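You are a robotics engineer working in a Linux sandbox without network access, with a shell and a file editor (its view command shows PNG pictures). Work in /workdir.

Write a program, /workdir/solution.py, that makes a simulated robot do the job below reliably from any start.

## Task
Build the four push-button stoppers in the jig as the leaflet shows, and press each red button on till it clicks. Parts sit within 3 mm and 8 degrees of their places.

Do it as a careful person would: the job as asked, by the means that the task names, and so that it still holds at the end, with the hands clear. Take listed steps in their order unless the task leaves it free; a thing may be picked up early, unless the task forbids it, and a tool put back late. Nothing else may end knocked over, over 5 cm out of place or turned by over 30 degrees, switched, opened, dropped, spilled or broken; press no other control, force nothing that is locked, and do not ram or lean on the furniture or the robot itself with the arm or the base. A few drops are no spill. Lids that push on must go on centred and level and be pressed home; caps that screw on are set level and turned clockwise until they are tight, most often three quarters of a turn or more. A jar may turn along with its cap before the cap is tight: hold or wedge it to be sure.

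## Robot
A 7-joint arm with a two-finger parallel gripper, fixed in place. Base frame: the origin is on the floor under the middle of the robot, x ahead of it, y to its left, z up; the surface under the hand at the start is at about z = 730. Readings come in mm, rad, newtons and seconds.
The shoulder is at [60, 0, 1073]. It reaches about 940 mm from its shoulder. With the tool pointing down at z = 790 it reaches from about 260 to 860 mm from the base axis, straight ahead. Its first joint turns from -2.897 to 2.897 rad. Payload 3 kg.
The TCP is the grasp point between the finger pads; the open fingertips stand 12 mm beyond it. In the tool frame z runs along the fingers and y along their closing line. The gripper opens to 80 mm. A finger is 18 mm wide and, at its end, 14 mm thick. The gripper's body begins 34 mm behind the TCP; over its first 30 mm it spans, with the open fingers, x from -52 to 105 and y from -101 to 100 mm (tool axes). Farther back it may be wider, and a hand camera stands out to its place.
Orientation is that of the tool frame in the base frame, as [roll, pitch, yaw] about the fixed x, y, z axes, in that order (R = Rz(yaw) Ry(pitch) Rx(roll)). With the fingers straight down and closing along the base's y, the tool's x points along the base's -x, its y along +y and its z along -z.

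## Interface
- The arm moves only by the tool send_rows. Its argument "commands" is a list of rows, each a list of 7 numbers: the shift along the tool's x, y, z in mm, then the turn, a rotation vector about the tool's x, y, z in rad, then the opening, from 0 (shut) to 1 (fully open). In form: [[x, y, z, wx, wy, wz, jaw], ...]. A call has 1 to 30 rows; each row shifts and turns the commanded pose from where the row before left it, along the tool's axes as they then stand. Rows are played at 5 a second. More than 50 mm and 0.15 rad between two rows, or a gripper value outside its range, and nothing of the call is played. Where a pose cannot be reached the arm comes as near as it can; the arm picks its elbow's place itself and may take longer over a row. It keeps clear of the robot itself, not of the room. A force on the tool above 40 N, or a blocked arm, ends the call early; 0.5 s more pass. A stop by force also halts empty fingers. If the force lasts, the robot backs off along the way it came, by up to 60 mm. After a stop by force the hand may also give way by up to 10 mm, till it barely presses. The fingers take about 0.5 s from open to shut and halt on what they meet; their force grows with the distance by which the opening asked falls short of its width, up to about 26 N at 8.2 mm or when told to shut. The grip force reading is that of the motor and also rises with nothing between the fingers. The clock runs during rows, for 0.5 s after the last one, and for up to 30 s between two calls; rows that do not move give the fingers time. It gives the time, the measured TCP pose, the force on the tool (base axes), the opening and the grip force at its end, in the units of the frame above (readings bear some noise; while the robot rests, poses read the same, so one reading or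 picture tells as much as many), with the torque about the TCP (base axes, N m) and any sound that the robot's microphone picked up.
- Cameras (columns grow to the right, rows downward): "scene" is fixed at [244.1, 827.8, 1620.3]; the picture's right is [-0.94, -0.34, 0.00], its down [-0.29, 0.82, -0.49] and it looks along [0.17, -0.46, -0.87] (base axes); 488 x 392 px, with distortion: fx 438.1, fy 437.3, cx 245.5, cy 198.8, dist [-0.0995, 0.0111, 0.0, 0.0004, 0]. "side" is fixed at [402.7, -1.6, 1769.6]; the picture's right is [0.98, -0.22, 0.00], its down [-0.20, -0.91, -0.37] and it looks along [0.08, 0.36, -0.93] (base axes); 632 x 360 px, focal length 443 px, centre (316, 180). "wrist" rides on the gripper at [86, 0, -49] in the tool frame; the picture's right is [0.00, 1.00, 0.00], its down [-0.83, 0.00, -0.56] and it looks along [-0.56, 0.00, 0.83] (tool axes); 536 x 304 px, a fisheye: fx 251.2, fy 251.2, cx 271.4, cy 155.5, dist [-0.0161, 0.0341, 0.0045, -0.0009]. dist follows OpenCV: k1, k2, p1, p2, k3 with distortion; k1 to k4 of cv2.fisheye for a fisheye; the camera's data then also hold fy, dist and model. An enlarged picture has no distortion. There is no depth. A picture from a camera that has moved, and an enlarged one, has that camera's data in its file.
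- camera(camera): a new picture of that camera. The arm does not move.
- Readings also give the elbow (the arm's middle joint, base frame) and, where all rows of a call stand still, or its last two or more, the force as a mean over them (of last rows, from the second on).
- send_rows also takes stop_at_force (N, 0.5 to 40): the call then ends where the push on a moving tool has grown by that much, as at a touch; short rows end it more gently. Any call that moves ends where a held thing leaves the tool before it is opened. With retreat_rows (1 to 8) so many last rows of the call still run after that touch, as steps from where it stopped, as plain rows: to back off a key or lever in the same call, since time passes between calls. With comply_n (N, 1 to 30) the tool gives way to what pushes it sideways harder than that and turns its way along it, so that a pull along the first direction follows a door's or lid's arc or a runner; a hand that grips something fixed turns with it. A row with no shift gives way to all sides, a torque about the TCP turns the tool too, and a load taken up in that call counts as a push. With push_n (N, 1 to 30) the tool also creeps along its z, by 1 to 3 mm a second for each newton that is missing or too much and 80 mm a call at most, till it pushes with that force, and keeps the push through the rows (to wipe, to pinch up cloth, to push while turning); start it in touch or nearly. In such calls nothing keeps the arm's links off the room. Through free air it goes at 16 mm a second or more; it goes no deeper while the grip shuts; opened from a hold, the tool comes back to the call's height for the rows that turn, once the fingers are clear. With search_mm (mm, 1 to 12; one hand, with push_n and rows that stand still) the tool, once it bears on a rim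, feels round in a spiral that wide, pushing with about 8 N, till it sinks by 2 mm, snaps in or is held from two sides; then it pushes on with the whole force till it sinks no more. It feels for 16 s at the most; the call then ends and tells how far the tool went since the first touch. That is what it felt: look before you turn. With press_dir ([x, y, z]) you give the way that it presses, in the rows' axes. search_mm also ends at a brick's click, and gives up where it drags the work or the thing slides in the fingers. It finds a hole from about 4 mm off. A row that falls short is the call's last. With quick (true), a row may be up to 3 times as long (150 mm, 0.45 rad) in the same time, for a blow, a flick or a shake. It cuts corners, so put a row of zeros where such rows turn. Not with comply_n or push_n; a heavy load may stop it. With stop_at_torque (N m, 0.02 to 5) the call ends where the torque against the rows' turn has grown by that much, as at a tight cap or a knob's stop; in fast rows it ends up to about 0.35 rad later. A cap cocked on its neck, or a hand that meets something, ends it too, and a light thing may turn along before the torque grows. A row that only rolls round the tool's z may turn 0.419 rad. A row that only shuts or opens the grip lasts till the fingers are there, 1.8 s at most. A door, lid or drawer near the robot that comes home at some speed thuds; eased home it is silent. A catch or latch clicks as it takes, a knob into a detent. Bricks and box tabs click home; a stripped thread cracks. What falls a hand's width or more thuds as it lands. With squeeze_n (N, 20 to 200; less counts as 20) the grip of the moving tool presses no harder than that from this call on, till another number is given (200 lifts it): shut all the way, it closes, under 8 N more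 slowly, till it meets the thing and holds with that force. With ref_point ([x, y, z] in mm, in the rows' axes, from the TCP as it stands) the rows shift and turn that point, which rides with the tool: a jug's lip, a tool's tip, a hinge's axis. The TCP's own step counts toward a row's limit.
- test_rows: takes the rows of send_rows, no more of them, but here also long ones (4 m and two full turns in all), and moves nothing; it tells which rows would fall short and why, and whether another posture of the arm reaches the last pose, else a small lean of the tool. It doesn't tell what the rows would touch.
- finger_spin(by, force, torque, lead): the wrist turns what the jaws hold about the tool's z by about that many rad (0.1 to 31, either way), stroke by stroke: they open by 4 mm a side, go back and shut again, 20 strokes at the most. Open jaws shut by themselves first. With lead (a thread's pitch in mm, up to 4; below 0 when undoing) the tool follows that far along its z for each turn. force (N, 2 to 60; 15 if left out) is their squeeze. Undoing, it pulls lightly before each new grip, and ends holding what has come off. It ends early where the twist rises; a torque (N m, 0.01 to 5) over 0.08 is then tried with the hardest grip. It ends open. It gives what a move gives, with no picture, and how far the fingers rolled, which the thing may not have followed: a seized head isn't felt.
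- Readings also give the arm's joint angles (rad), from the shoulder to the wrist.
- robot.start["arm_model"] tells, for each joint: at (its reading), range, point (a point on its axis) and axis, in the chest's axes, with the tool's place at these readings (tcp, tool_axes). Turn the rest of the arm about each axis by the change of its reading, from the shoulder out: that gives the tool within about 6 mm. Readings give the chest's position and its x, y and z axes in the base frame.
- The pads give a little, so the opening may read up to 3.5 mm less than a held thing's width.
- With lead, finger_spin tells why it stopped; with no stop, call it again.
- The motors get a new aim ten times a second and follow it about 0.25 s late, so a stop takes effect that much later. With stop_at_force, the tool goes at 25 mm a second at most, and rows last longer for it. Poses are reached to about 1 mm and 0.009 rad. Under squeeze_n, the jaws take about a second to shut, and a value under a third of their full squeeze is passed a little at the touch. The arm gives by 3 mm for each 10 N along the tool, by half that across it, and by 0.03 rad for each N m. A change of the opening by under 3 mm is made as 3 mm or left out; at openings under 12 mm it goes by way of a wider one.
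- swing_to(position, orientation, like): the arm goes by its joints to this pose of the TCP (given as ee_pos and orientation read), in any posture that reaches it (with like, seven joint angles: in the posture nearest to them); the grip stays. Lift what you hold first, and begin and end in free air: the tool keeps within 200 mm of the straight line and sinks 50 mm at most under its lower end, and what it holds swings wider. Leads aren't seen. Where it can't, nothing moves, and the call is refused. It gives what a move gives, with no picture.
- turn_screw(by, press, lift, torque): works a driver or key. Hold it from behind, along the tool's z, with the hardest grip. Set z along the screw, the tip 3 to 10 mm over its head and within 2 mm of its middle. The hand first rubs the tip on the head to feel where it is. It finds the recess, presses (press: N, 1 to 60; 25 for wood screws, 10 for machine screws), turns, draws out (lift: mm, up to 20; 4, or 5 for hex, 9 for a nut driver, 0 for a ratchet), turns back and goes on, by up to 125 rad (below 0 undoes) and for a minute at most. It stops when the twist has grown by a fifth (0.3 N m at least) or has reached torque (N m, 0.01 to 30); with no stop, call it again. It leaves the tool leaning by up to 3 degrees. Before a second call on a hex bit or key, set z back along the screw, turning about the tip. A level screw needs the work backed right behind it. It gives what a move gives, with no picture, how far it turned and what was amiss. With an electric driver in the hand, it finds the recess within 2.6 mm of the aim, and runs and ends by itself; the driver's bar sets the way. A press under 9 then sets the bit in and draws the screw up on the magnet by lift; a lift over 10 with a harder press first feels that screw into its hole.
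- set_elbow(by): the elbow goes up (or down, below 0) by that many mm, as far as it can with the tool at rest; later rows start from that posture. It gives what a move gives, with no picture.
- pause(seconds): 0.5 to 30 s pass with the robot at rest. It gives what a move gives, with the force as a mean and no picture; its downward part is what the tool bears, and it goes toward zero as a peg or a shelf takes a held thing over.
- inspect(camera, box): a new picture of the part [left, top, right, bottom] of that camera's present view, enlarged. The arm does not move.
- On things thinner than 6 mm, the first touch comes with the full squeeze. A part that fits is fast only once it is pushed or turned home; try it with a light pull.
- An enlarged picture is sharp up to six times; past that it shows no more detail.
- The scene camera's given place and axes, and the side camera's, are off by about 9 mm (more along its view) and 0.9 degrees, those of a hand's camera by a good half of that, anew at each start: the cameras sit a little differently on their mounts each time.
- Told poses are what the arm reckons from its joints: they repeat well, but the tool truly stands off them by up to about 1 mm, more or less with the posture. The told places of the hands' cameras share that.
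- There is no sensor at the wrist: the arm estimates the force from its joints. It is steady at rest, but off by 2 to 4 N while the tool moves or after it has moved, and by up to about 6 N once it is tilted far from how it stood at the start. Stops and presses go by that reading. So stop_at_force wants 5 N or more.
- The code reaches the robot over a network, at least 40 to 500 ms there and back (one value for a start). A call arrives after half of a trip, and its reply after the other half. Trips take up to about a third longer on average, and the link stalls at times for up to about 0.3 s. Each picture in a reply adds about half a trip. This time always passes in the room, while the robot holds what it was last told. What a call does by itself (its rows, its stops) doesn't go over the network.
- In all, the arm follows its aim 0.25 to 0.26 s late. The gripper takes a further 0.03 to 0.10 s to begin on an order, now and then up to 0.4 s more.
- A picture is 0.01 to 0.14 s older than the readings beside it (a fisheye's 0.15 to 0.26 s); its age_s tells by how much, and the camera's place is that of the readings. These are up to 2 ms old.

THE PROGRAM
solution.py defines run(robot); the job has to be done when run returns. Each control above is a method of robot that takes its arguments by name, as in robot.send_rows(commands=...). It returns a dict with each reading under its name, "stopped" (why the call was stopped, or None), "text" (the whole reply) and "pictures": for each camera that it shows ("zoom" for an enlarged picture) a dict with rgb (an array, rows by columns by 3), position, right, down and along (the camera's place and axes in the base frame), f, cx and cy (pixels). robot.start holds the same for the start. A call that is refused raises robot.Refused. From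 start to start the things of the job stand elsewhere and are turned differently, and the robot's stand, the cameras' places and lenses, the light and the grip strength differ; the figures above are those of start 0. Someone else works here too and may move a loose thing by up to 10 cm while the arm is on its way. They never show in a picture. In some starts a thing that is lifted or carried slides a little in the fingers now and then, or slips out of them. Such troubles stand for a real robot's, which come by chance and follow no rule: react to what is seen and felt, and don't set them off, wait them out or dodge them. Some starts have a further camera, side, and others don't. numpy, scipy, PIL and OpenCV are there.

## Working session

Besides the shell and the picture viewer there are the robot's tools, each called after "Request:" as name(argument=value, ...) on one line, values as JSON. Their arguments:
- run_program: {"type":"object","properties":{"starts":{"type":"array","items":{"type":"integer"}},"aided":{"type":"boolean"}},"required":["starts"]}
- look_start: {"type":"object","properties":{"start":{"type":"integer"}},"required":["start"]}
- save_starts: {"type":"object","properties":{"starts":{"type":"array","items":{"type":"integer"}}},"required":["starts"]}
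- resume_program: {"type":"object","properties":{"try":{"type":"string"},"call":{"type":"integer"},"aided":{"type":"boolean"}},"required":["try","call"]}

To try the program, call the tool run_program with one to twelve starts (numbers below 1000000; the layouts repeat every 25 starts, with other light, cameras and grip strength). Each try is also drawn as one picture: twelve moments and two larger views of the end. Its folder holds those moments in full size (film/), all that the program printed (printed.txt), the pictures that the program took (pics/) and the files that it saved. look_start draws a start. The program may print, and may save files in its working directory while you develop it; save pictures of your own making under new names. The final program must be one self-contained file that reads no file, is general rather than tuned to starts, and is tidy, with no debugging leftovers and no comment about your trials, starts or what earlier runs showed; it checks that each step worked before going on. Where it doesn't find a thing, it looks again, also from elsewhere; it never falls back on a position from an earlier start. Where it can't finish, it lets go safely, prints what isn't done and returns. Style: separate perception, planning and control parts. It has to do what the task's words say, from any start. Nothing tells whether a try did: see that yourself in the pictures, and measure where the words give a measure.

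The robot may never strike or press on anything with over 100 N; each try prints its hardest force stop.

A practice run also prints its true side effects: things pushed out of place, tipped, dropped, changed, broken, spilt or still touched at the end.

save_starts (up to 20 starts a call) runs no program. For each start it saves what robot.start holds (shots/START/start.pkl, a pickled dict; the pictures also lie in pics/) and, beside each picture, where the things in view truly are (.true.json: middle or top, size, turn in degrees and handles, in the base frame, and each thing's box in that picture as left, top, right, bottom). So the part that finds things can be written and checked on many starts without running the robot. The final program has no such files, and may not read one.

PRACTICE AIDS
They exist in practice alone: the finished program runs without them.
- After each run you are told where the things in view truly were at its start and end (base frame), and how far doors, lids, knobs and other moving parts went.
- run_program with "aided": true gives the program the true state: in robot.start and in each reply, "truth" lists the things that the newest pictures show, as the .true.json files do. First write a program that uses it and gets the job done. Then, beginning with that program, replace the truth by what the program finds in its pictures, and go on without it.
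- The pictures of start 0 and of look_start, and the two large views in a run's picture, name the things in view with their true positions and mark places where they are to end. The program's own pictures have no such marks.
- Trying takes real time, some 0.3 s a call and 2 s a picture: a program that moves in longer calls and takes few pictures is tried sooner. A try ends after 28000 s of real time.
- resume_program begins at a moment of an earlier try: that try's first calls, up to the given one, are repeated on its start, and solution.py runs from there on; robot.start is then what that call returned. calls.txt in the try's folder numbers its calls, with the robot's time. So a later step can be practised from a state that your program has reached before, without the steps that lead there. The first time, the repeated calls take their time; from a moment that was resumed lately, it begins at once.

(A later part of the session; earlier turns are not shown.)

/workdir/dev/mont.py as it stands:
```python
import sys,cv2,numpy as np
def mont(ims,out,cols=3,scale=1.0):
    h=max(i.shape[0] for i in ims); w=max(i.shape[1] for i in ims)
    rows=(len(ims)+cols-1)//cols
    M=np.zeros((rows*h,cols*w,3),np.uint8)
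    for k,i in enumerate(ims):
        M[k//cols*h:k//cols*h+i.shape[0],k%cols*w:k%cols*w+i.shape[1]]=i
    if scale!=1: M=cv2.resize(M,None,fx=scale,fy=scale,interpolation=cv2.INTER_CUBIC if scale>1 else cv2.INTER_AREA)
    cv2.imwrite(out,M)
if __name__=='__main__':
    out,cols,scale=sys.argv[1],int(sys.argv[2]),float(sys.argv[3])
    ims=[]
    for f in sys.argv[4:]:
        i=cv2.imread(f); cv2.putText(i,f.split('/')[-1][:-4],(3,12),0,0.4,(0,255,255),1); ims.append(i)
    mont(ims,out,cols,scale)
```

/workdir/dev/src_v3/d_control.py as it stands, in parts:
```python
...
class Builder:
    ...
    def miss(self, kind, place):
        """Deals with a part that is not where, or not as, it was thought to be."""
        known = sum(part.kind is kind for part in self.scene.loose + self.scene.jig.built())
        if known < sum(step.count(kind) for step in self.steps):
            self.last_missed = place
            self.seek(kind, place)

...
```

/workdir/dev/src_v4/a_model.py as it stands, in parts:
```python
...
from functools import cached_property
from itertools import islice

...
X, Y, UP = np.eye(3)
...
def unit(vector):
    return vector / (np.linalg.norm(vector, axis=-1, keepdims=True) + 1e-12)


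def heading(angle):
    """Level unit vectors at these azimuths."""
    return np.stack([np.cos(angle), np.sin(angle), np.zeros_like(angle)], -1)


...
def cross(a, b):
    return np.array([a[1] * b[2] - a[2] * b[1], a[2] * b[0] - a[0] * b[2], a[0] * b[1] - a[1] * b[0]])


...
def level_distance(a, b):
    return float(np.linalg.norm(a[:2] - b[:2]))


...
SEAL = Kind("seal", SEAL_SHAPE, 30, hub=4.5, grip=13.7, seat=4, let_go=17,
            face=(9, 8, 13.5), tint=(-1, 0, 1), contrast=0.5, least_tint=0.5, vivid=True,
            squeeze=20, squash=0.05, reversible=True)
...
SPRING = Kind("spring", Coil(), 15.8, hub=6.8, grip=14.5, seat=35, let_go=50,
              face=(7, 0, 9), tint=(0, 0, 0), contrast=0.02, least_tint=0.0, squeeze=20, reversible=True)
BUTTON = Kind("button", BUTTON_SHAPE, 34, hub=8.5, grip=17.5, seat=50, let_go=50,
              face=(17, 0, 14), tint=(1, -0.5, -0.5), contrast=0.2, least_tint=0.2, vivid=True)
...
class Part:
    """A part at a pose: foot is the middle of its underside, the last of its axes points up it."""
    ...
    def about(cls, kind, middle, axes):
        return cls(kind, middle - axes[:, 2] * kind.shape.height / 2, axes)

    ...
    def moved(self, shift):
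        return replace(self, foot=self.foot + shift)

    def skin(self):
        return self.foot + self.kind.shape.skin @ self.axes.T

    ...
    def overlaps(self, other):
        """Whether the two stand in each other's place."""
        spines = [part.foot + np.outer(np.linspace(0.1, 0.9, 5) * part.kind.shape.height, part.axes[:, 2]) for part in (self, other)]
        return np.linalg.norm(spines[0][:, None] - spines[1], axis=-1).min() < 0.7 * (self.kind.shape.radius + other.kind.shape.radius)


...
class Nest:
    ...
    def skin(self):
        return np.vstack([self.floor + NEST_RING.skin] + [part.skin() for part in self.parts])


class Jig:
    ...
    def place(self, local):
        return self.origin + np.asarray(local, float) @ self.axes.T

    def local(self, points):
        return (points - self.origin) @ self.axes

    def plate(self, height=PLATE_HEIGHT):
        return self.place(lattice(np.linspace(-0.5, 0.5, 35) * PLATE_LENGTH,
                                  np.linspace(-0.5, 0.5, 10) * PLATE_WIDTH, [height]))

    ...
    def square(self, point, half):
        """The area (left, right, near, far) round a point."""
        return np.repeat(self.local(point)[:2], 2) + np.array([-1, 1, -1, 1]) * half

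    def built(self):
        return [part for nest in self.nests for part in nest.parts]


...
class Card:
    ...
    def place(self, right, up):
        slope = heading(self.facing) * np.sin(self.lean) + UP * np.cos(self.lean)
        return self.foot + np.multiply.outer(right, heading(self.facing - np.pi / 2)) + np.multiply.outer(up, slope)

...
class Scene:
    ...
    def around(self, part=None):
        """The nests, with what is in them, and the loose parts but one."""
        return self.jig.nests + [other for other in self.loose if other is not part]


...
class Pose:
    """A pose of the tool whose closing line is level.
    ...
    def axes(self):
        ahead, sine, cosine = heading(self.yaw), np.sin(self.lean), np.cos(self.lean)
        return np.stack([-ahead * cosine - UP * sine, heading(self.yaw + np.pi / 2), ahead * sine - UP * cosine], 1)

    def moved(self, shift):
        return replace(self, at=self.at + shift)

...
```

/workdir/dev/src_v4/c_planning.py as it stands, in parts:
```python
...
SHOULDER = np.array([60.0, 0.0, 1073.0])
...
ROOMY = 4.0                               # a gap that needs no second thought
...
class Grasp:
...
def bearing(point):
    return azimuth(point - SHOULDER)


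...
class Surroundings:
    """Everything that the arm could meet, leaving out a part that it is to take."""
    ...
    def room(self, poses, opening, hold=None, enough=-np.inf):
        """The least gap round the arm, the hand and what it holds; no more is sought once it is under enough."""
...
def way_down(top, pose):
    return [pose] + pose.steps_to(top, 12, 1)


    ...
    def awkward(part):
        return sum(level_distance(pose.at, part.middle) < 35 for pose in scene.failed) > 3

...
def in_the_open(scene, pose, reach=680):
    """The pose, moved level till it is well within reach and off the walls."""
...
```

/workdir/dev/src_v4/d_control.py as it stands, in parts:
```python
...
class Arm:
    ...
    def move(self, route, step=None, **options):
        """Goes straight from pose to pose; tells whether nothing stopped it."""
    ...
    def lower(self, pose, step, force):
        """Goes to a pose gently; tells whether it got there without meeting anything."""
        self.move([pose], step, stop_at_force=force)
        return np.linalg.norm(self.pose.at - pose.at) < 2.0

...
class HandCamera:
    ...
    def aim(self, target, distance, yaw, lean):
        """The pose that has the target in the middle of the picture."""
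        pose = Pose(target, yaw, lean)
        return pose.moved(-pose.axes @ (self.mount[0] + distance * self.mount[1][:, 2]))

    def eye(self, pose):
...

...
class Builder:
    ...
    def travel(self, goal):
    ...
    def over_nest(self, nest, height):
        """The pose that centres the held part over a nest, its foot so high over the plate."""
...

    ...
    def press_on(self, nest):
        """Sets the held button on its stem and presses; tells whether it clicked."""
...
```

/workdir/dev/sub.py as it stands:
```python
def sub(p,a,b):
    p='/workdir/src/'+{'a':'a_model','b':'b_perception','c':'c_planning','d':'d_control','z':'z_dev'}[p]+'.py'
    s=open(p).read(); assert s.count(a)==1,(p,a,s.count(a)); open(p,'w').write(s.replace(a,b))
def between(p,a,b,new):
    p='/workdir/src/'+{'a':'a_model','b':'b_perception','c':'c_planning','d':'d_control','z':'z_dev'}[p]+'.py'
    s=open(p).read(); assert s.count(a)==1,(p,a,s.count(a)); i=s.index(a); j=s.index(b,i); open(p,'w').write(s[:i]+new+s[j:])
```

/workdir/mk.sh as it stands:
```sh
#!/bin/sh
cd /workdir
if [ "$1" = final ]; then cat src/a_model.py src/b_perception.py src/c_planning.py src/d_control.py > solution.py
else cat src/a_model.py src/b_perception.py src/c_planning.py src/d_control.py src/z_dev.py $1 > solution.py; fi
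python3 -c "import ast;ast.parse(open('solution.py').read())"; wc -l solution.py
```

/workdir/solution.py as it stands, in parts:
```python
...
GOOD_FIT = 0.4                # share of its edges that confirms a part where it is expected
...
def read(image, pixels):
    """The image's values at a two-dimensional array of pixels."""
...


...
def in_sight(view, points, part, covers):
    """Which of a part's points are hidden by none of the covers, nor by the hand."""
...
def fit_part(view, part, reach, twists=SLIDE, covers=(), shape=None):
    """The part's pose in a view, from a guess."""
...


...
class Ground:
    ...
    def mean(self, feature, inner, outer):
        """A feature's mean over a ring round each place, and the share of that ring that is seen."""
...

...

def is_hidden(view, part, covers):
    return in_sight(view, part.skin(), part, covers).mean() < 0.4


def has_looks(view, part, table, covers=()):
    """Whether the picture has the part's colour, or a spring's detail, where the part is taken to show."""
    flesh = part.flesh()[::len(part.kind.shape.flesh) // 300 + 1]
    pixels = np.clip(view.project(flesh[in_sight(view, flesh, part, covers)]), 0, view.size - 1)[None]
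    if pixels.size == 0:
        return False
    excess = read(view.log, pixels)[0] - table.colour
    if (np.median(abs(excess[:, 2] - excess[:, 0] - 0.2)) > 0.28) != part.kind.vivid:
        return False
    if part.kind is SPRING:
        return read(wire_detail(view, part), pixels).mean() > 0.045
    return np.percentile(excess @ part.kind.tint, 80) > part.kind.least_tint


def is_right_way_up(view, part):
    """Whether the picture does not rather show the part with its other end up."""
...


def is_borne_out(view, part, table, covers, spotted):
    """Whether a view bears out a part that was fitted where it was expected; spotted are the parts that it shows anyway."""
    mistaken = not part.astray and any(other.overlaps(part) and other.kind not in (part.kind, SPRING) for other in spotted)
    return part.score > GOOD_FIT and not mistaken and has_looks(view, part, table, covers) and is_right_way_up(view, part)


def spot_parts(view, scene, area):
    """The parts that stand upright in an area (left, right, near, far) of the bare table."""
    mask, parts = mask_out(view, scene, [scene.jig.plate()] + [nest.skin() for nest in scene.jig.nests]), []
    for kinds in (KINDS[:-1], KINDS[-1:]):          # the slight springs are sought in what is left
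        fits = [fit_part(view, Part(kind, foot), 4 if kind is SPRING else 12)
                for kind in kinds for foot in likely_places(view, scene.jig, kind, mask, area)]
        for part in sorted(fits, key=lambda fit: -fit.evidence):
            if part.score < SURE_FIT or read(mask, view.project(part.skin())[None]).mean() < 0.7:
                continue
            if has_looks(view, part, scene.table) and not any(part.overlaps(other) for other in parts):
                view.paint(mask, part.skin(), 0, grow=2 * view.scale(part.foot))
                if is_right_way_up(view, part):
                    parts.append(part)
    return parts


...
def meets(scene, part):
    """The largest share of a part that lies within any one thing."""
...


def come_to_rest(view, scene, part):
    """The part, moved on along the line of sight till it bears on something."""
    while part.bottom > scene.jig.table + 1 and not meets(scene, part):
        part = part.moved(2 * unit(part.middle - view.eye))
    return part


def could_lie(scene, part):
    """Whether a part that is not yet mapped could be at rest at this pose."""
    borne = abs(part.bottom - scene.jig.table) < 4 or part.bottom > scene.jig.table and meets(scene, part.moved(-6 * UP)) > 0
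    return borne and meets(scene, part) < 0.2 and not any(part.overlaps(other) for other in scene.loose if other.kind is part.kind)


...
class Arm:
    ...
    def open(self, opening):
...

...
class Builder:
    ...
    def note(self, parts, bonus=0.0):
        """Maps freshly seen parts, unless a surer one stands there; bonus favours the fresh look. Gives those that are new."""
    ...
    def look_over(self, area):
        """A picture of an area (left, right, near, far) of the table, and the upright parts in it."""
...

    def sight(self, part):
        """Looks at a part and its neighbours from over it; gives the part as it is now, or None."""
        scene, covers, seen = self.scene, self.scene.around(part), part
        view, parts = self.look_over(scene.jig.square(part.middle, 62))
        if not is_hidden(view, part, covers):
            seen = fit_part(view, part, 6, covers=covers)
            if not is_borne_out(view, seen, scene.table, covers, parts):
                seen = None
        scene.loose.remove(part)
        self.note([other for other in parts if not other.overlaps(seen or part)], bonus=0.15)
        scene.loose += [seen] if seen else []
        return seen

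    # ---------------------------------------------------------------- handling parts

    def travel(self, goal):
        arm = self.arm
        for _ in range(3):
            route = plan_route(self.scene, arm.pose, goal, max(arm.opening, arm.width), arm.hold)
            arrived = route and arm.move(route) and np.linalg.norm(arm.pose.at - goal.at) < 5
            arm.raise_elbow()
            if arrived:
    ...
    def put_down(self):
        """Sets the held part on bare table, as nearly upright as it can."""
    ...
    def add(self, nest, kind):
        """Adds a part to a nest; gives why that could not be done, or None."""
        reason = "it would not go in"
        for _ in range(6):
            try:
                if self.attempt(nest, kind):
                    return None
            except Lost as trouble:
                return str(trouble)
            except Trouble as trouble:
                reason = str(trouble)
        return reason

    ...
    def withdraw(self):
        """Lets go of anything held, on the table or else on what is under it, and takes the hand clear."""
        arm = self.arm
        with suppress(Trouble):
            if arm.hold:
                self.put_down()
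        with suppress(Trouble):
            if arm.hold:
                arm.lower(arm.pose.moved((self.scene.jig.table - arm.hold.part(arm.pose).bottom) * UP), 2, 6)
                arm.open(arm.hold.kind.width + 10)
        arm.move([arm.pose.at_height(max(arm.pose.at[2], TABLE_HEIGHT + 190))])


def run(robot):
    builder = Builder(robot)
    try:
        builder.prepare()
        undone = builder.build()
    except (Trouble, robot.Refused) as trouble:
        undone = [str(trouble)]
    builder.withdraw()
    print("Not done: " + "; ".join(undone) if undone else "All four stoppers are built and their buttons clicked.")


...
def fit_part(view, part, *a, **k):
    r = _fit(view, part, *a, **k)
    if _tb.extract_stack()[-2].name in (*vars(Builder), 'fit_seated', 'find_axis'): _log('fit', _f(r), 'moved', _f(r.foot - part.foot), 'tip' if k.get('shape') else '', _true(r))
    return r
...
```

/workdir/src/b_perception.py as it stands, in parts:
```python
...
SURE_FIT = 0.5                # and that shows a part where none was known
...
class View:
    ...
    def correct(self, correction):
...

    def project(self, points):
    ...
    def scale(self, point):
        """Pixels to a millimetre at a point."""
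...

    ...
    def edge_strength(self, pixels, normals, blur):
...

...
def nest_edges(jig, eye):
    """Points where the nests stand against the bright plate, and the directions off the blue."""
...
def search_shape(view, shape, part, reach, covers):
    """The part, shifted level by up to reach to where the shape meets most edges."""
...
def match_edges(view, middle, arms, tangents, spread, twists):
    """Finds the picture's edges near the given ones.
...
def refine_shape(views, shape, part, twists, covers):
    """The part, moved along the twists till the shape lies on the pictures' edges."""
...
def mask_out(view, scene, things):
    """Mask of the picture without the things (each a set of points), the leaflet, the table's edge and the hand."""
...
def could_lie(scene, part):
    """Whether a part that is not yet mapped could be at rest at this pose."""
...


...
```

```bash
cd /workdir; ls runs/021_start9/film | tr '\n' ' '; . dev/show.sh; for s in 3 5 7 8 9 11; do echo == $s $(grep -a -c "heard" runs/021_start$s/log.txt) $(tail -1 runs/021_start$s/log.txt) $(grep -a "< read_leaflet" runs/021_start$s/log.txt); story 021_start$s "" 9999 130 | grep -v "take [a-z ]*  s.* l0>" | grep -v "sf6"| cut -c1-120; done; python3 dev/mont.py /tmp/m.png 2 0.9 runs/021_start9/v/03[01]_read_leaflet.png $(ls runs/021_start9/v/*confirm.png | tail -1)
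```

```text
00_0s.png 01_40s.png 02_63s.png 03_100s.png 04_151s.png 05_194s.png 06_276s.png 07_348s.png 08_483s.png 09_662s.png 10_740s.png 11_846s.png == 3 4 real 1140 cpu 60 < read_leaflet [Card, [cream body, black body, black body, cream body]]
#265 take cream body   s0.80 (771,-525,763) y144 l-45> o68 r11.6>]
#285 fallen <cream body [633.2, -486.6, 730.3] ax s0.77> 
#441 take button   s0.92 (704,-529,747) y126 l-15> o52 r30.0>]
#461 fallen <button [653.4, -465.1, 730.3] ax s0.94> 
== 5 4 real 1159 cpu 75 < read_leaflet [Card, [cream body, black body, black body, cream body]]
#58 t75.1 n6 sf7 [508.7, 409.6, 784.7] F [-0.4, -1.9, 1.0] w 10.6 28.9 stopped in row 6
#163 > search [seal, [409.6, 211.0, 734.9]]
#171 fallen <seal [451.4, 166.3, 730.4] ax s0.80> 
#171 < take False
#292 take cream body   s0.79 (843,228,760) y141 l-15> o68 r11.8>]
#314 fallen <cream body [791.5, 172.5, 730.4] ax s0.79> 
#478 take button   s0.90 (816,-25,747) y-27 l15> o52 r11.3>]
#497 fallen <button [791.2, 3.0, 730.4] ax s0.93> 
== 7 4 real 1069 cpu 60 < read_leaflet [Card, [cream body, black body, black body, cream body]]
#324 take spring   s0.83 (660,298,745) y41 l-15> o34 r14.7>]
#346 fallen <spring [678.4, 301.2, 729.7] ax s0.84> 
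#369 take spring   s0.82 (576,383,745) y42 l-15> o34 r11.9>]
#388 fallen <spring [676.6, 300.9, 729.7] ax s0.84> 
== 8 4 real 1192 cpu 44 < read_leaflet [Card, [cream body, black body, black body, cream body]]
#104 t177.3 n6 sf7 [507.3, 266.0, 777.8] F [0.1, -1.3, 0.2] w 10.5 37.4 stopped in row 6
#426 take button   s0.86 (849,172,747) y127 l-15> o52 r23.8>]
#448 fallen <button [797.1, 111.5, 729.9] ax s0.94> 
== 9 5 real 1228 cpu 88 < read_leaflet [Card, [cream body, black body, black body, cream body]]
#214 > search [cream body, [477.2, 110.7, 841.3]]
#223 fallen <cream body [549.2, 87.2, 729.9] ax s0.73> 
#287 t452.1 n5  [840.2, 40.4, 831.2] F [-1.3, 0.2, 0.0] w 0.0 23.7 stopped in row 4: the held thing left the tool
#288 ! take Dropped('the cream body left the fingers')
#289 > search [cream body, [840.1, 40.3, 830.9]]
#297 fallen <cream body [838.4, 47.5, 729.9] ax s0.71> 
#456 > search [button, [551.3, 95.7, 830.7]]
#464 fallen <button [582.7, 79.8, 729.9] ax s0.94> 
#483 take button   s0.89 (669,141,747) y-42 l-15> o52 r8.4>]
#505 fallen <button [692.4, 104.0, 729.9] ax s0.92> 
== 11 4 real 1278 cpu 60 < read_leaflet [Card, [cream body, black body, black body, cream body]]
#57 t97.1 n6 sf7 [438.5, 479.5, 784.1] F [-0.5, 1.1, 1.0] w 10.5 43.0 stopped in row 5
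#211 t396.5 n5  [425.5, 398.2, 833.0] F [-0.1, 1.2, -0.4] w 0.0 31.1 stopped in row 5: the held thing left the tool
#212 ! take Dropped('the cream body left the fingers')
#213 > search [cream body, [425.7, 398.4, 833.0]]
#221 fallen <cream body [393.4, 368.2, 730.0] ax s0.74> 
#451 take button   s0.88 (845,304,747) y161 l-25> o52 r30.0>]
#472 fallen <button [763.1, 287.2, 730.0] ax s0.95> 
```

View /workdir/runs/021_start9/film.png

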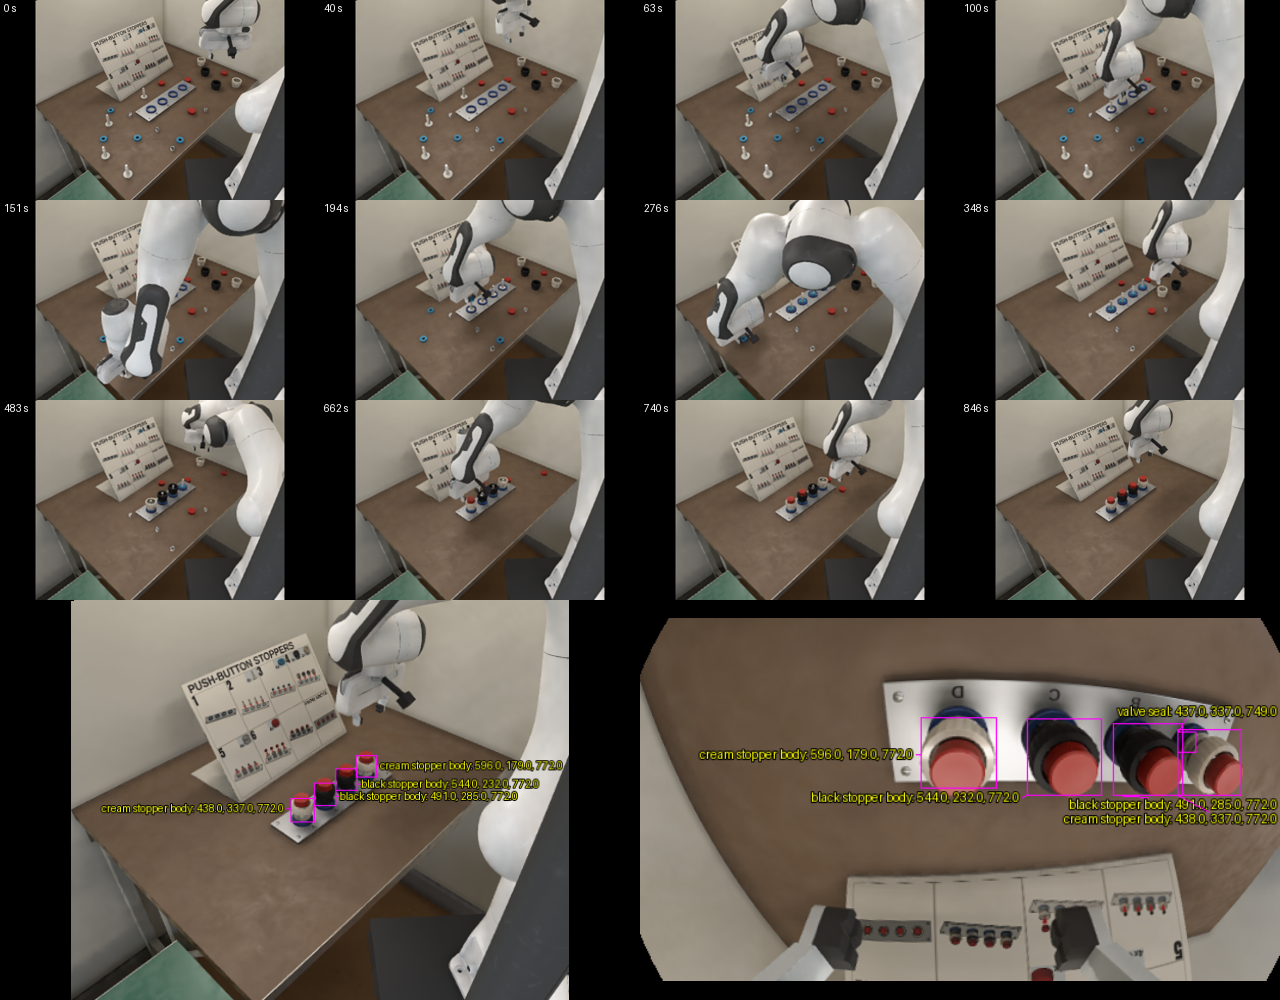

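```bash
cd /workdir; python3 - <<'E'
exec(open('/workdir/dev/sub.py').read())
between('b','def come_to_rest','def could_lie','''def come_to_rest(view, scene, part):
    """The part, moved on along the line of sight till it bears on something."""
    for _ in range(50):
        if part.bottom < scene.jig.table + 1 or meets(scene, part):
            break
        part = part.moved(2 * unit(part.middle - view.eye))
    return part


''')
between('b','def is_borne_out','def spot_parts','''def fit_standing(view, scene, part):
    """A mapped part as a view shows it now, or None; where it is hidden, the map holds."""
    covers = scene.around(part)
    if in_sight(view, part.skin(), part, covers).mean() < 0.4:
        return part
    seen = fit_part(view, part, 6, covers=covers)
    return seen if seen.score > GOOD_FIT and has_looks(view, seen, scene.table, covers) and is_right_way_up(view, seen) else None


'''.replace('fit_standing','fit_mapped'))
between('b','def is_hidden','def has_looks','')
between('d','    def sight(self','    # ---------------------------------------------------------------- handling parts','''    def sight(self, part):
        """Looks at a part and its neighbours from over it; gives the part as it is now, or None."""
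        scene = self.scene
        view, parts = self.look_over(scene.jig.square(part.middle, 62))
        rivals = [other for other in parts if other.overlaps(part) and other.kind not in (part.kind, SPRING) and not part.astray]
        seen = None if rivals else fit_mapped(view, scene, part)
        scene.loose.remove(part)
        self.note(rivals + [other for other in parts if not other.overlaps(part)], bonus=0.15)
        if seen:
            scene.loose.append(seen)
        return seen

''')
sub('d','''            except Trouble as trouble:
                reason = str(trouble)''','''            except (Trouble, self.robot.Refused) as trouble:
                reason = str(trouble)''')
sub('d','''        with suppress(Trouble):
            if arm.hold:
                self.put_down()
        with suppress(Trouble):''','''        with suppress(Trouble, self.robot.Refused):
            if arm.hold:
                self.put_down()
        with suppress(Trouble, self.robot.Refused):''')
sub('d','''        undone = [str(trouble)]
    builder.withdraw()
''','''        undone = [f"all four stoppers ({trouble})"]
    finally:
        builder.withdraw()
''')
sub('z',"'fit_seated', 'find_axis')","'fit_seated', 'find_axis', 'fit_mapped')")
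E
./mk.sh final; python3 -m pyflakes solution.py 2>&1 | head; python3 - <<'E'
import ast,re
s=open('/workdir/solution.py').read(); t=ast.parse(s)
names=set()
for n in ast.walk(t):
    if isinstance(n,(ast.FunctionDef,ast.ClassDef)): names.add(n.name)
    if isinstance(n,(ast.Import,ast.ImportFrom)): names|={a.asname or a.name for a in n.names}
    if isinstance(n,ast.AnnAssign): names.add(n.target.id)
for n in t.body:
    if isinstance(n,ast.Assign): names|={x.id for tg in n.targets for x in ast.walk(tg) if isinstance(x,ast.Name)}
print([n for n in names if len(re.findall(r'\b'+n+r'\b',s))<2])
L=s.split('\n'); print([(i+1,len(l)) for i,l in enumerate(L) if len(l)>130], sum(len(l)>120 for l in L))
E
tail -c 200 src/c_planning.py | od -c | tail -3; tail -c 50 src/a_model.py | od -c | tail -3
```

```text
1818 solution.py
python3.13: No module named pyflakes
['run']
[(220, 133), (221, 135), (739, 132), (935, 131), (976, 131), (1216, 136), (1269, 138), (1304, 134), (1572, 138), (1622, 131), (1650, 144), (1705, 135)] 41
0000260   ]   )   [   1   :   ]       i   f       p   a   i   r   s    
0000300   e   l   s   e       (   )  \n
0000310
0000040   e   l   f   .   p   o   s   e   .   a   x   e   s   .   T  \n
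0000060  \n  \n
0000062
```

```bash
cd /workdir; printf '\n\n' >> src/c_planning.py; tail -c 30 src/b_perception.py | od -c | tail -3; awk 'length>120{print FILENAME":"FNR": "$0}' src/[a-d]_*.py | sed 's/src\/\(.\)_[a-z]*.py/\1/'
```

```text
0000000   b   e   s   t   .   s   c   o   r   e   )  \n                
0000020   r   e   t   u   r   n       b   e   s   t  \n  \n  \n
0000036
a:123:         points, tangents, sight = np.vstack([wire + across, wire - across]), np.tile(tangents, (2, 1)), np.tile(sight, (2, 1))
a:220:         spines = [part.foot + np.outer(np.linspace(0.1, 0.9, 5) * part.kind.shape.height, part.axes[:, 2]) for part in (self, other)]
a:221:         return np.linalg.norm(spines[0][:, None] - spines[1], axis=-1).min() < 0.7 * (self.kind.shape.radius + other.kind.shape.radius)
a:287:         ahead, aside = (points - self.foot) @ heading(self.facing), (points - self.foot) @ heading(self.facing - np.pi / 2)
a:357:         return level_distance(self.at, other.at) < 15 and abs(self.yaw - other.yaw) < 0.4 and abs(self.lean - other.lean) < 0.1
b:64:             self.slopes[blur] = [cv2.GaussianBlur(cv2.Sobel(self.log, -1, *order) * self.heeded, (0, 0), blur) * (blur / 8)
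b:169:         errors = [(view.correct(state[:6]).project(rim + state[6:9]) - pixels).ravel() for view, pixels in zip(views, seen)]
b:191:             errors = [((view.correct(correction).project(nest_edges(trial, view.eye)[0]) - pixels) * normals).sum(1)[usable]
b:195:         result = least_squares(misfit, state, loss="soft_l1", f_scale=0.5, x_scale=[1] * 3 + [0.003] * 3 + [1] * 3 + [0.01])
b:304:         strength = view.edge_strength(view.project(points + foot + shifts), normals[None], cell * view.scale(foot) * 0.6)
b:335:         matches = [match_edges(view, middle, (points + part.foot - part.middle) @ swing.T, tangents @ swing.T, spread, twists)
b:338:         step = np.linalg.solve(slopes.T @ (slopes * weights[:, None]) + np.eye(len(twists)), slopes.T @ (weights * errors)) @ twists
b:340:     return replace(Part.about(part.kind, middle, swing @ part.axes), score=seen.mean(), evidence=0.7 * (seen - 0.4).sum())
b:345:     tries = [(search_shape(view, variant, part, reach, covers), variant) for variant in (shape or part.kind.shape).variants]
b:347:     return max((refine_shape([view], variant, found, twists, covers) for found, variant in tries[:3]), key=lambda fit: fit.score)
b:454:     return seen if seen.score > GOOD_FIT and has_looks(view, seen, scene.table, covers) and is_right_way_up(view, seen) else None
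b:503:     return sorted((fit for fit in fits if has_looks(view, fit[0], scene.table, covers)), key=lambda fit: -fit[0].evidence)
b:533:     borne = abs(part.bottom - scene.jig.table) < 4 or part.bottom > scene.jig.table and meets(scene, part.moved(-6 * UP)) > 0
b:534:     return borne and meets(scene, part) < 0.2 and not any(part.overlaps(other) for other in scene.loose if other.kind is part.kind)
b:551:     unlike, bare = (mask_out(view, scene, things) for things in ([part.skin() for part in parts if part.kind is kind], known))
b:571:             along = [search_shape(other, shape, part.moved(ray * depth), 1.5, covers) for depth in np.arange(-36, 37, 2.0)]
b:575:     best = max((fit for fit in fits if fit.score > SURE_FIT and could_lie(scene, fit)), key=lambda fit: fit.evidence, default=None)
c:73:         bent_inward = along @ cross(self.aside, forearm) > 0.4 * abs(along @ self.aside) - 0.15      # else the wrist flips
c:86:         self.points = np.vstack([scene.jig.plate(), scene.card.skin()] + [thing.skin() for thing in scene.around(without)])
c:101:             hand, balls = self.jig.local(pose.at + np.vstack([corners, held]) @ pose.axes.T), self.jig.local(posture.balls)
c:161:                     yield Grasp(part, pose, kind.width + spare), handicap + 0.3 * np.hypot(ahead, up) + (spare < 12) + 6 * tried
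c:181:     """The grasp of a known part of a kind, or None: one that is astray first, else the handiest, an awkward one last."""
c:235:             track = np.vstack([np.linspace(a, b, int(length / 6) + 1) for a, b, length in legs if level_distance(a, b) > 1] + [goal.at])
c:256:             if around.room(between, opening, hold, wanted) >= wanted and around.room(arriving, opening, hold, close) >= close \
c:288:     spots = sorted((spot for spot in spots if 330 < level_distance(spot, SHOULDER) < 760), key=lambda spot: level_distance(spot, pose.at))
c:323:     pairs = [(a[0] + b[0] + min(np.arccos(min(a[1] @ b[1], 1)), 0.9) * 2, a[2], b[2]) for i, a in enumerate(looks) for b in looks[:i]]
d:151:         lookouts += [(SHOULDER + 520 * heading(angle), angle) for angle in bearing(arm.pose.at) + np.array([0, -0.7, 0.7, -1.4])]
d:168:                 self.arm.move([self.camera.aim(target, distance + 15 * attempt, jig.facing + np.radians(yaw), np.radians(lean))])
d:203:         """Maps freshly seen parts, unless a surer one stands there; bonus favours the fresh look. Gives those that are new."""
d:240:         """Looks at a point from two sides for a part of this kind, lying in any way, and maps it or else the likely one."""
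d:256:         self.travel(in_the_open(scene, Pose(scene.jig.place([right, min(away - 20, 0), 230]), scene.jig.facing, np.radians(-14))))
d:267:         return sum(part.kind is kind for part in self.scene.loose + self.scene.jig.built()) < sum(step.count(kind) for step in self.steps)
d:282:         rivals = [other for other in parts if other.overlaps(part) and other.kind not in (part.kind, SPRING) and not part.astray]
d:317:         if Surroundings(scene, without=part).room(way_down(grasp.above, grasp.pose), grasp.opening) < min(grasp.room, ROOMY) - 0.9:
d:345:             if any(level_distance(other.middle, part.middle) < 70 for other in self.note(self.look_over(scene.jig.square(part.middle, 62))[1])):
d:400:             if self.press_on(nest) if kind is BUTTON else arm.lower(self.over_nest(nest, kind.let_go), 2.5, 12 if kind is SEAL else 7):
```

```bash
cd /workdir; python3 - <<'E'
F={'a':'a_model','b':'b_perception','c':'c_planning','d':'d_control'}
R={
('a',123):'''        points = np.vstack([wire + across, wire - across])
        tangents, sight = np.tile(tangents, (2, 1)), np.tile(sight, (2, 1))''',
('a',220):'''        shapes = self.kind.shape, other.kind.shape
        mine, its = (part.foot + np.outer(np.linspace(0.1, 0.9, 5) * shape.height, part.axes[:, 2])
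                     for part, shape in zip((self, other), shapes))''',
('a',221):'''        return np.linalg.norm(mine[:, None] - its, axis=-1).min() < 0.7 * sum(shape.radius for shape in shapes)''',
('a',287):'''        ahead, aside = ((points - self.foot) @ heading(angle) for angle in (self.facing, self.facing - np.pi / 2))''',
('a',357):'''        return (level_distance(self.at, other.at) < 15
                and abs(self.yaw - other.yaw) < 0.4 and abs(self.lean - other.lean) < 0.1)''',
('b',64):'''            slopes = (cv2.Sobel(self.log, -1, *order) * self.heeded for order in ((1, 0), (0, 1)))''',
('b',65):'''            self.slopes[blur] = [cv2.GaussianBlur(slope, (0, 0), blur) * (blur / 8) for slope in slopes]''',
('b',169):'''        errors = [(view.correct(state[:6]).project(rim + state[6:9]) - pixels).ravel()
                  for view, pixels in zip(views, seen)]''',
('b',191):'''            edges = [view.correct(correction).project(nest_edges(trial, view.eye)[0]) for view in views]''',
('b',192):'''            errors = [((edge - pixels) * normals).sum(1)[usable]
                      for edge, (pixels, normals, usable) in zip(edges, matches)]''',
('b',195):'''        scales = [1] * 3 + [0.003] * 3 + [1] * 3 + [0.01]
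        result = least_squares(misfit, state, loss="soft_l1", f_scale=0.5, x_scale=scales)''',
('b',304):'''        pixels = view.project(points + foot + shifts)
        strength = view.edge_strength(pixels, normals[None], cell * view.scale(foot) * 0.6)''',
('b',335):'''        matches = [match_edges(view, middle, (points + part.foot - part.middle) @ swing.T, tangents @ swing.T,
                               spread, twists) for view, (points, tangents) in zip(views, edges)]''',
('b',336):None,
('b',338):'''        stiffness = slopes.T @ (slopes * weights[:, None]) + np.eye(len(twists))
        step = np.linalg.solve(stiffness, slopes.T @ (weights * errors)) @ twists''',
('b',340):'''    moved = Part.about(part.kind, middle, swing @ part.axes)
    return replace(moved, score=seen.mean(), evidence=0.7 * (seen - 0.4).sum())''',
('b',345):'''    variants = (shape or part.kind.shape).variants
    tries = [(search_shape(view, variant, part, reach, covers), variant) for variant in variants]''',
('b',347):'''    fits = [refine_shape([view], variant, found, twists, covers) for found, variant in tries[:3]]
    return max(fits, key=lambda fit: fit.score)''',
('b',454):'''    borne_out = seen.score > GOOD_FIT and has_looks(view, seen, scene.table, covers) and is_right_way_up(view, seen)
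    return seen if borne_out else None''',
('b',503):'''    fits = [(part, shape) for part, shape in fits if has_looks(view, part, scene.table, covers)]
    return sorted(fits, key=lambda fit: -fit[0].evidence)''',
('b',533):'''    height = part.bottom - scene.jig.table
    borne = abs(height) < 4 or (height > 0 and meets(scene, part.moved(-6 * UP)) > 0)''',
('b',534):'''    mapped = any(part.overlaps(other) for other in scene.loose if other.kind is part.kind)
    return borne and not mapped and meets(scene, part) < 0.2''',
('b',551):'''    unlike = mask_out(view, scene, [part.skin() for part in parts if part.kind is kind])
    bare = mask_out(view, scene, known)''',
('b',571):'''            along = [search_shape(other, shape, part.moved(ray * depth), 1.5, covers)
                     for depth in np.arange(-36, 37, 2.0)]''',
('b',575):'''    fits = [fit for fit in fits if fit.score > SURE_FIT and could_lie(scene, fit)]
    best = max(fits, key=lambda fit: fit.evidence, default=None)''',
('c',73):'''        bent_inward = along @ cross(self.aside, forearm) > 0.4 * abs(along @ self.aside) - 0.15     # or the wrist flips''',
('c',86):'''        things = scene.around(without) + [scene.card]
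        self.points = np.vstack([scene.jig.plate()] + [thing.skin() for thing in things])''',
('c',101):'''            hand = self.jig.local(pose.at + np.vstack([corners, held]) @ pose.axes.T)
            balls = self.jig.local(posture.balls)''',
('c',161):'''                    extra = 0.3 * np.hypot(ahead, up) + (spare < 12) + 6 * tried
                    yield Grasp(part, pose, kind.width + spare), handicap + extra''',
('c',181):'''    """The grasp of a known part of a kind, or None: first one that is astray, then the handiest, last the awkward."""''',
('c',235):'''            track = np.vstack([np.linspace(a, b, int(length / 6) + 1)
                               for a, b, length in legs if level_distance(a, b) > 1] + [goal.at])''',
('c',256):'''            stretches = [(between, wanted), (arriving, close)] + [(leaving, close)] * bool(ends[0] > -np.inf)''',
('c',257):'''            if all(around.room(stretch, opening, hold, least) >= least for stretch, least in stretches):''',
('c',288):'''    spots = sorted((spot for spot in spots if 330 < level_distance(spot, SHOULDER) < 760),
                   key=lambda spot: level_distance(spot, pose.at))''',
('c',323):'''    pairs = [(merit + other_merit + 2 * min(np.arccos(min(sight @ other_sight, 1)), 0.9), pose, other)
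             for (other_merit, other_sight, other), (merit, sight, pose) in combinations(looks, 2)]''',
('d',151):'''        bearings = bearing(arm.pose.at) + np.array([0, -0.7, 0.7, -1.4])
        lookouts += [(SHOULDER + 520 * heading(angle), angle) for angle in bearings]''',
('d',168):'''                pose = self.camera.aim(target, distance + 15 * attempt, jig.facing + np.radians(yaw), np.radians(lean))
                self.arm.move([pose])''',
('d',203):'''        """Maps freshly seen parts where no surer one stands, favouring them by bonus; gives those that are new."""''',
('d',240):'''        """Looks at a point from two sides for a part that lies in any way; maps it, or else the likely one."""''',
('d',256):'''        lookout = Pose(scene.jig.place([right, min(away - 20, 0), 230]), scene.jig.facing, np.radians(-14))
        self.travel(in_the_open(scene, lookout))''',
('d',267):'''        known = sum(part.kind is kind for part in self.scene.loose + self.scene.jig.built())
        return known < sum(step.count(kind) for step in self.steps)''',
('d',282):'''        rivals = [other for other in parts
                  if other.overlaps(part) and other.kind not in (part.kind, SPRING) and not part.astray]''',
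('d',317):'''        room = Surroundings(scene, without=part).room(way_down(grasp.above, grasp.pose), grasp.opening)
        if room < min(grasp.room, ROOMY) - 0.9:''',
('d',345):'''            _, neighbours = self.look_over(scene.jig.square(part.middle, 62))
            if any(level_distance(other.middle, part.middle) < 70 for other in self.note(neighbours)):''',
('d',400):'''            if kind is BUTTON:
                home = self.press_on(nest)
            else:
                home = arm.lower(self.over_nest(nest, kind.let_go), 2.5, 12 if kind is SEAL else 7)
            if home:''',
}
for k,f in F.items():
    p=f'src/{f}.py'; L=open(p).read().split('\n')
    for (kk,n),new in sorted(R.items(),reverse=True):
        if kk==k:
            if n in (65,192,336,257): print(kk,n,L[n-1].strip()[:80])
            L[n-1:n]=[] if new is None else new.split('\n')
    open(p,'w').write('\n'.join(L))
s=open('src/a_model.py').read().replace('import islice','import combinations, islice'); open('src/a_model.py','w').write(s)
E
awk 'length>120{print FILENAME":"FNR": "$0}' src/[a-d]_*.py; ./mk.sh final; sed -n '/^def suspect_places/,/^def fit_fallen/p' src/b_perception.py
```

```text
b 336 for view, (points, tangents) in zip(views, edges)]
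b 192 for view, (pixels, normals, usable) in zip(views, matches)]
b 65 for order in ((1, 0), (0, 1))]
c 257 and (ends[0] == -np.inf or around.room(leaving, opening, hold, close) >= close):
1856 solution.py
def suspect_places(view, scene, kind, place):
    """Points round a place where a fallen part of this kind seems to lie, the likeliest first."""
    jig, edges = scene.jig, known_edges(view, scene)
    rings, parts = [nest.floor + NEST_RING.skin for nest in jig.nests], scene.loose + jig.built()
    known, view = rings + [part.skin() for part in parts], view.without(edges)
    mask = mask_out(view, scene, known) * cv2.erode(view.heeded, np.ones((7, 7)))
    ground = Ground(view, jig, scene.table.clip(jig.square(place, LOOK_ROUND)), 5 + kind.shape.radius * 0.7, mask)
    detail, seen = ground.mean(roughness(view), 0, kind.shape.radius + 3)
    places = ground.best(detail * seen, 0.006, 5)
    solid = np.vstack(known + [jig.plate()])
    for spot in place[:2] + lattice(np.arange(-60, 61, 30), np.arange(-60, 61, 30)):          # on top of other things
        under = solid[np.linalg.norm(solid[:, :2] - spot, axis=1) < 20]
        if len(under):
            places.append(np.append(spot, min(under[:, 2].max() + 8, jig.table + 55)))
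    unlike = mask_out(view, scene, [part.skin() for part in parts if part.kind is kind])
    bare = mask_out(view, scene, known)

    def merit(fit):
        pixels = view.project(fit.skin())[None]
        return fit.evidence * (read(unlike, pixels).mean() > 0.3) * (1 if read(bare, pixels).mean() > 0.25 else 0.5)

    fits = [fit for place in places for fit, _ in fit_any_way(view, scene, kind, place, kind.shape.radius + 6)[:2]]
    suspects = []
    for fit in sorted(fits, key=merit, reverse=True):
        if merit(fit) > 10 and all(level_distance(fit.middle, other.middle) > 20 for other in suspects):
            suspects.append(fit)
    return [come_to_rest(view, scene, fit).middle for fit in suspects[:3]]


def fit_fallen(views, scene, kind, middle):
```

```bash
cd /workdir; ./mk.sh
```

```text
1942 solution.py
```

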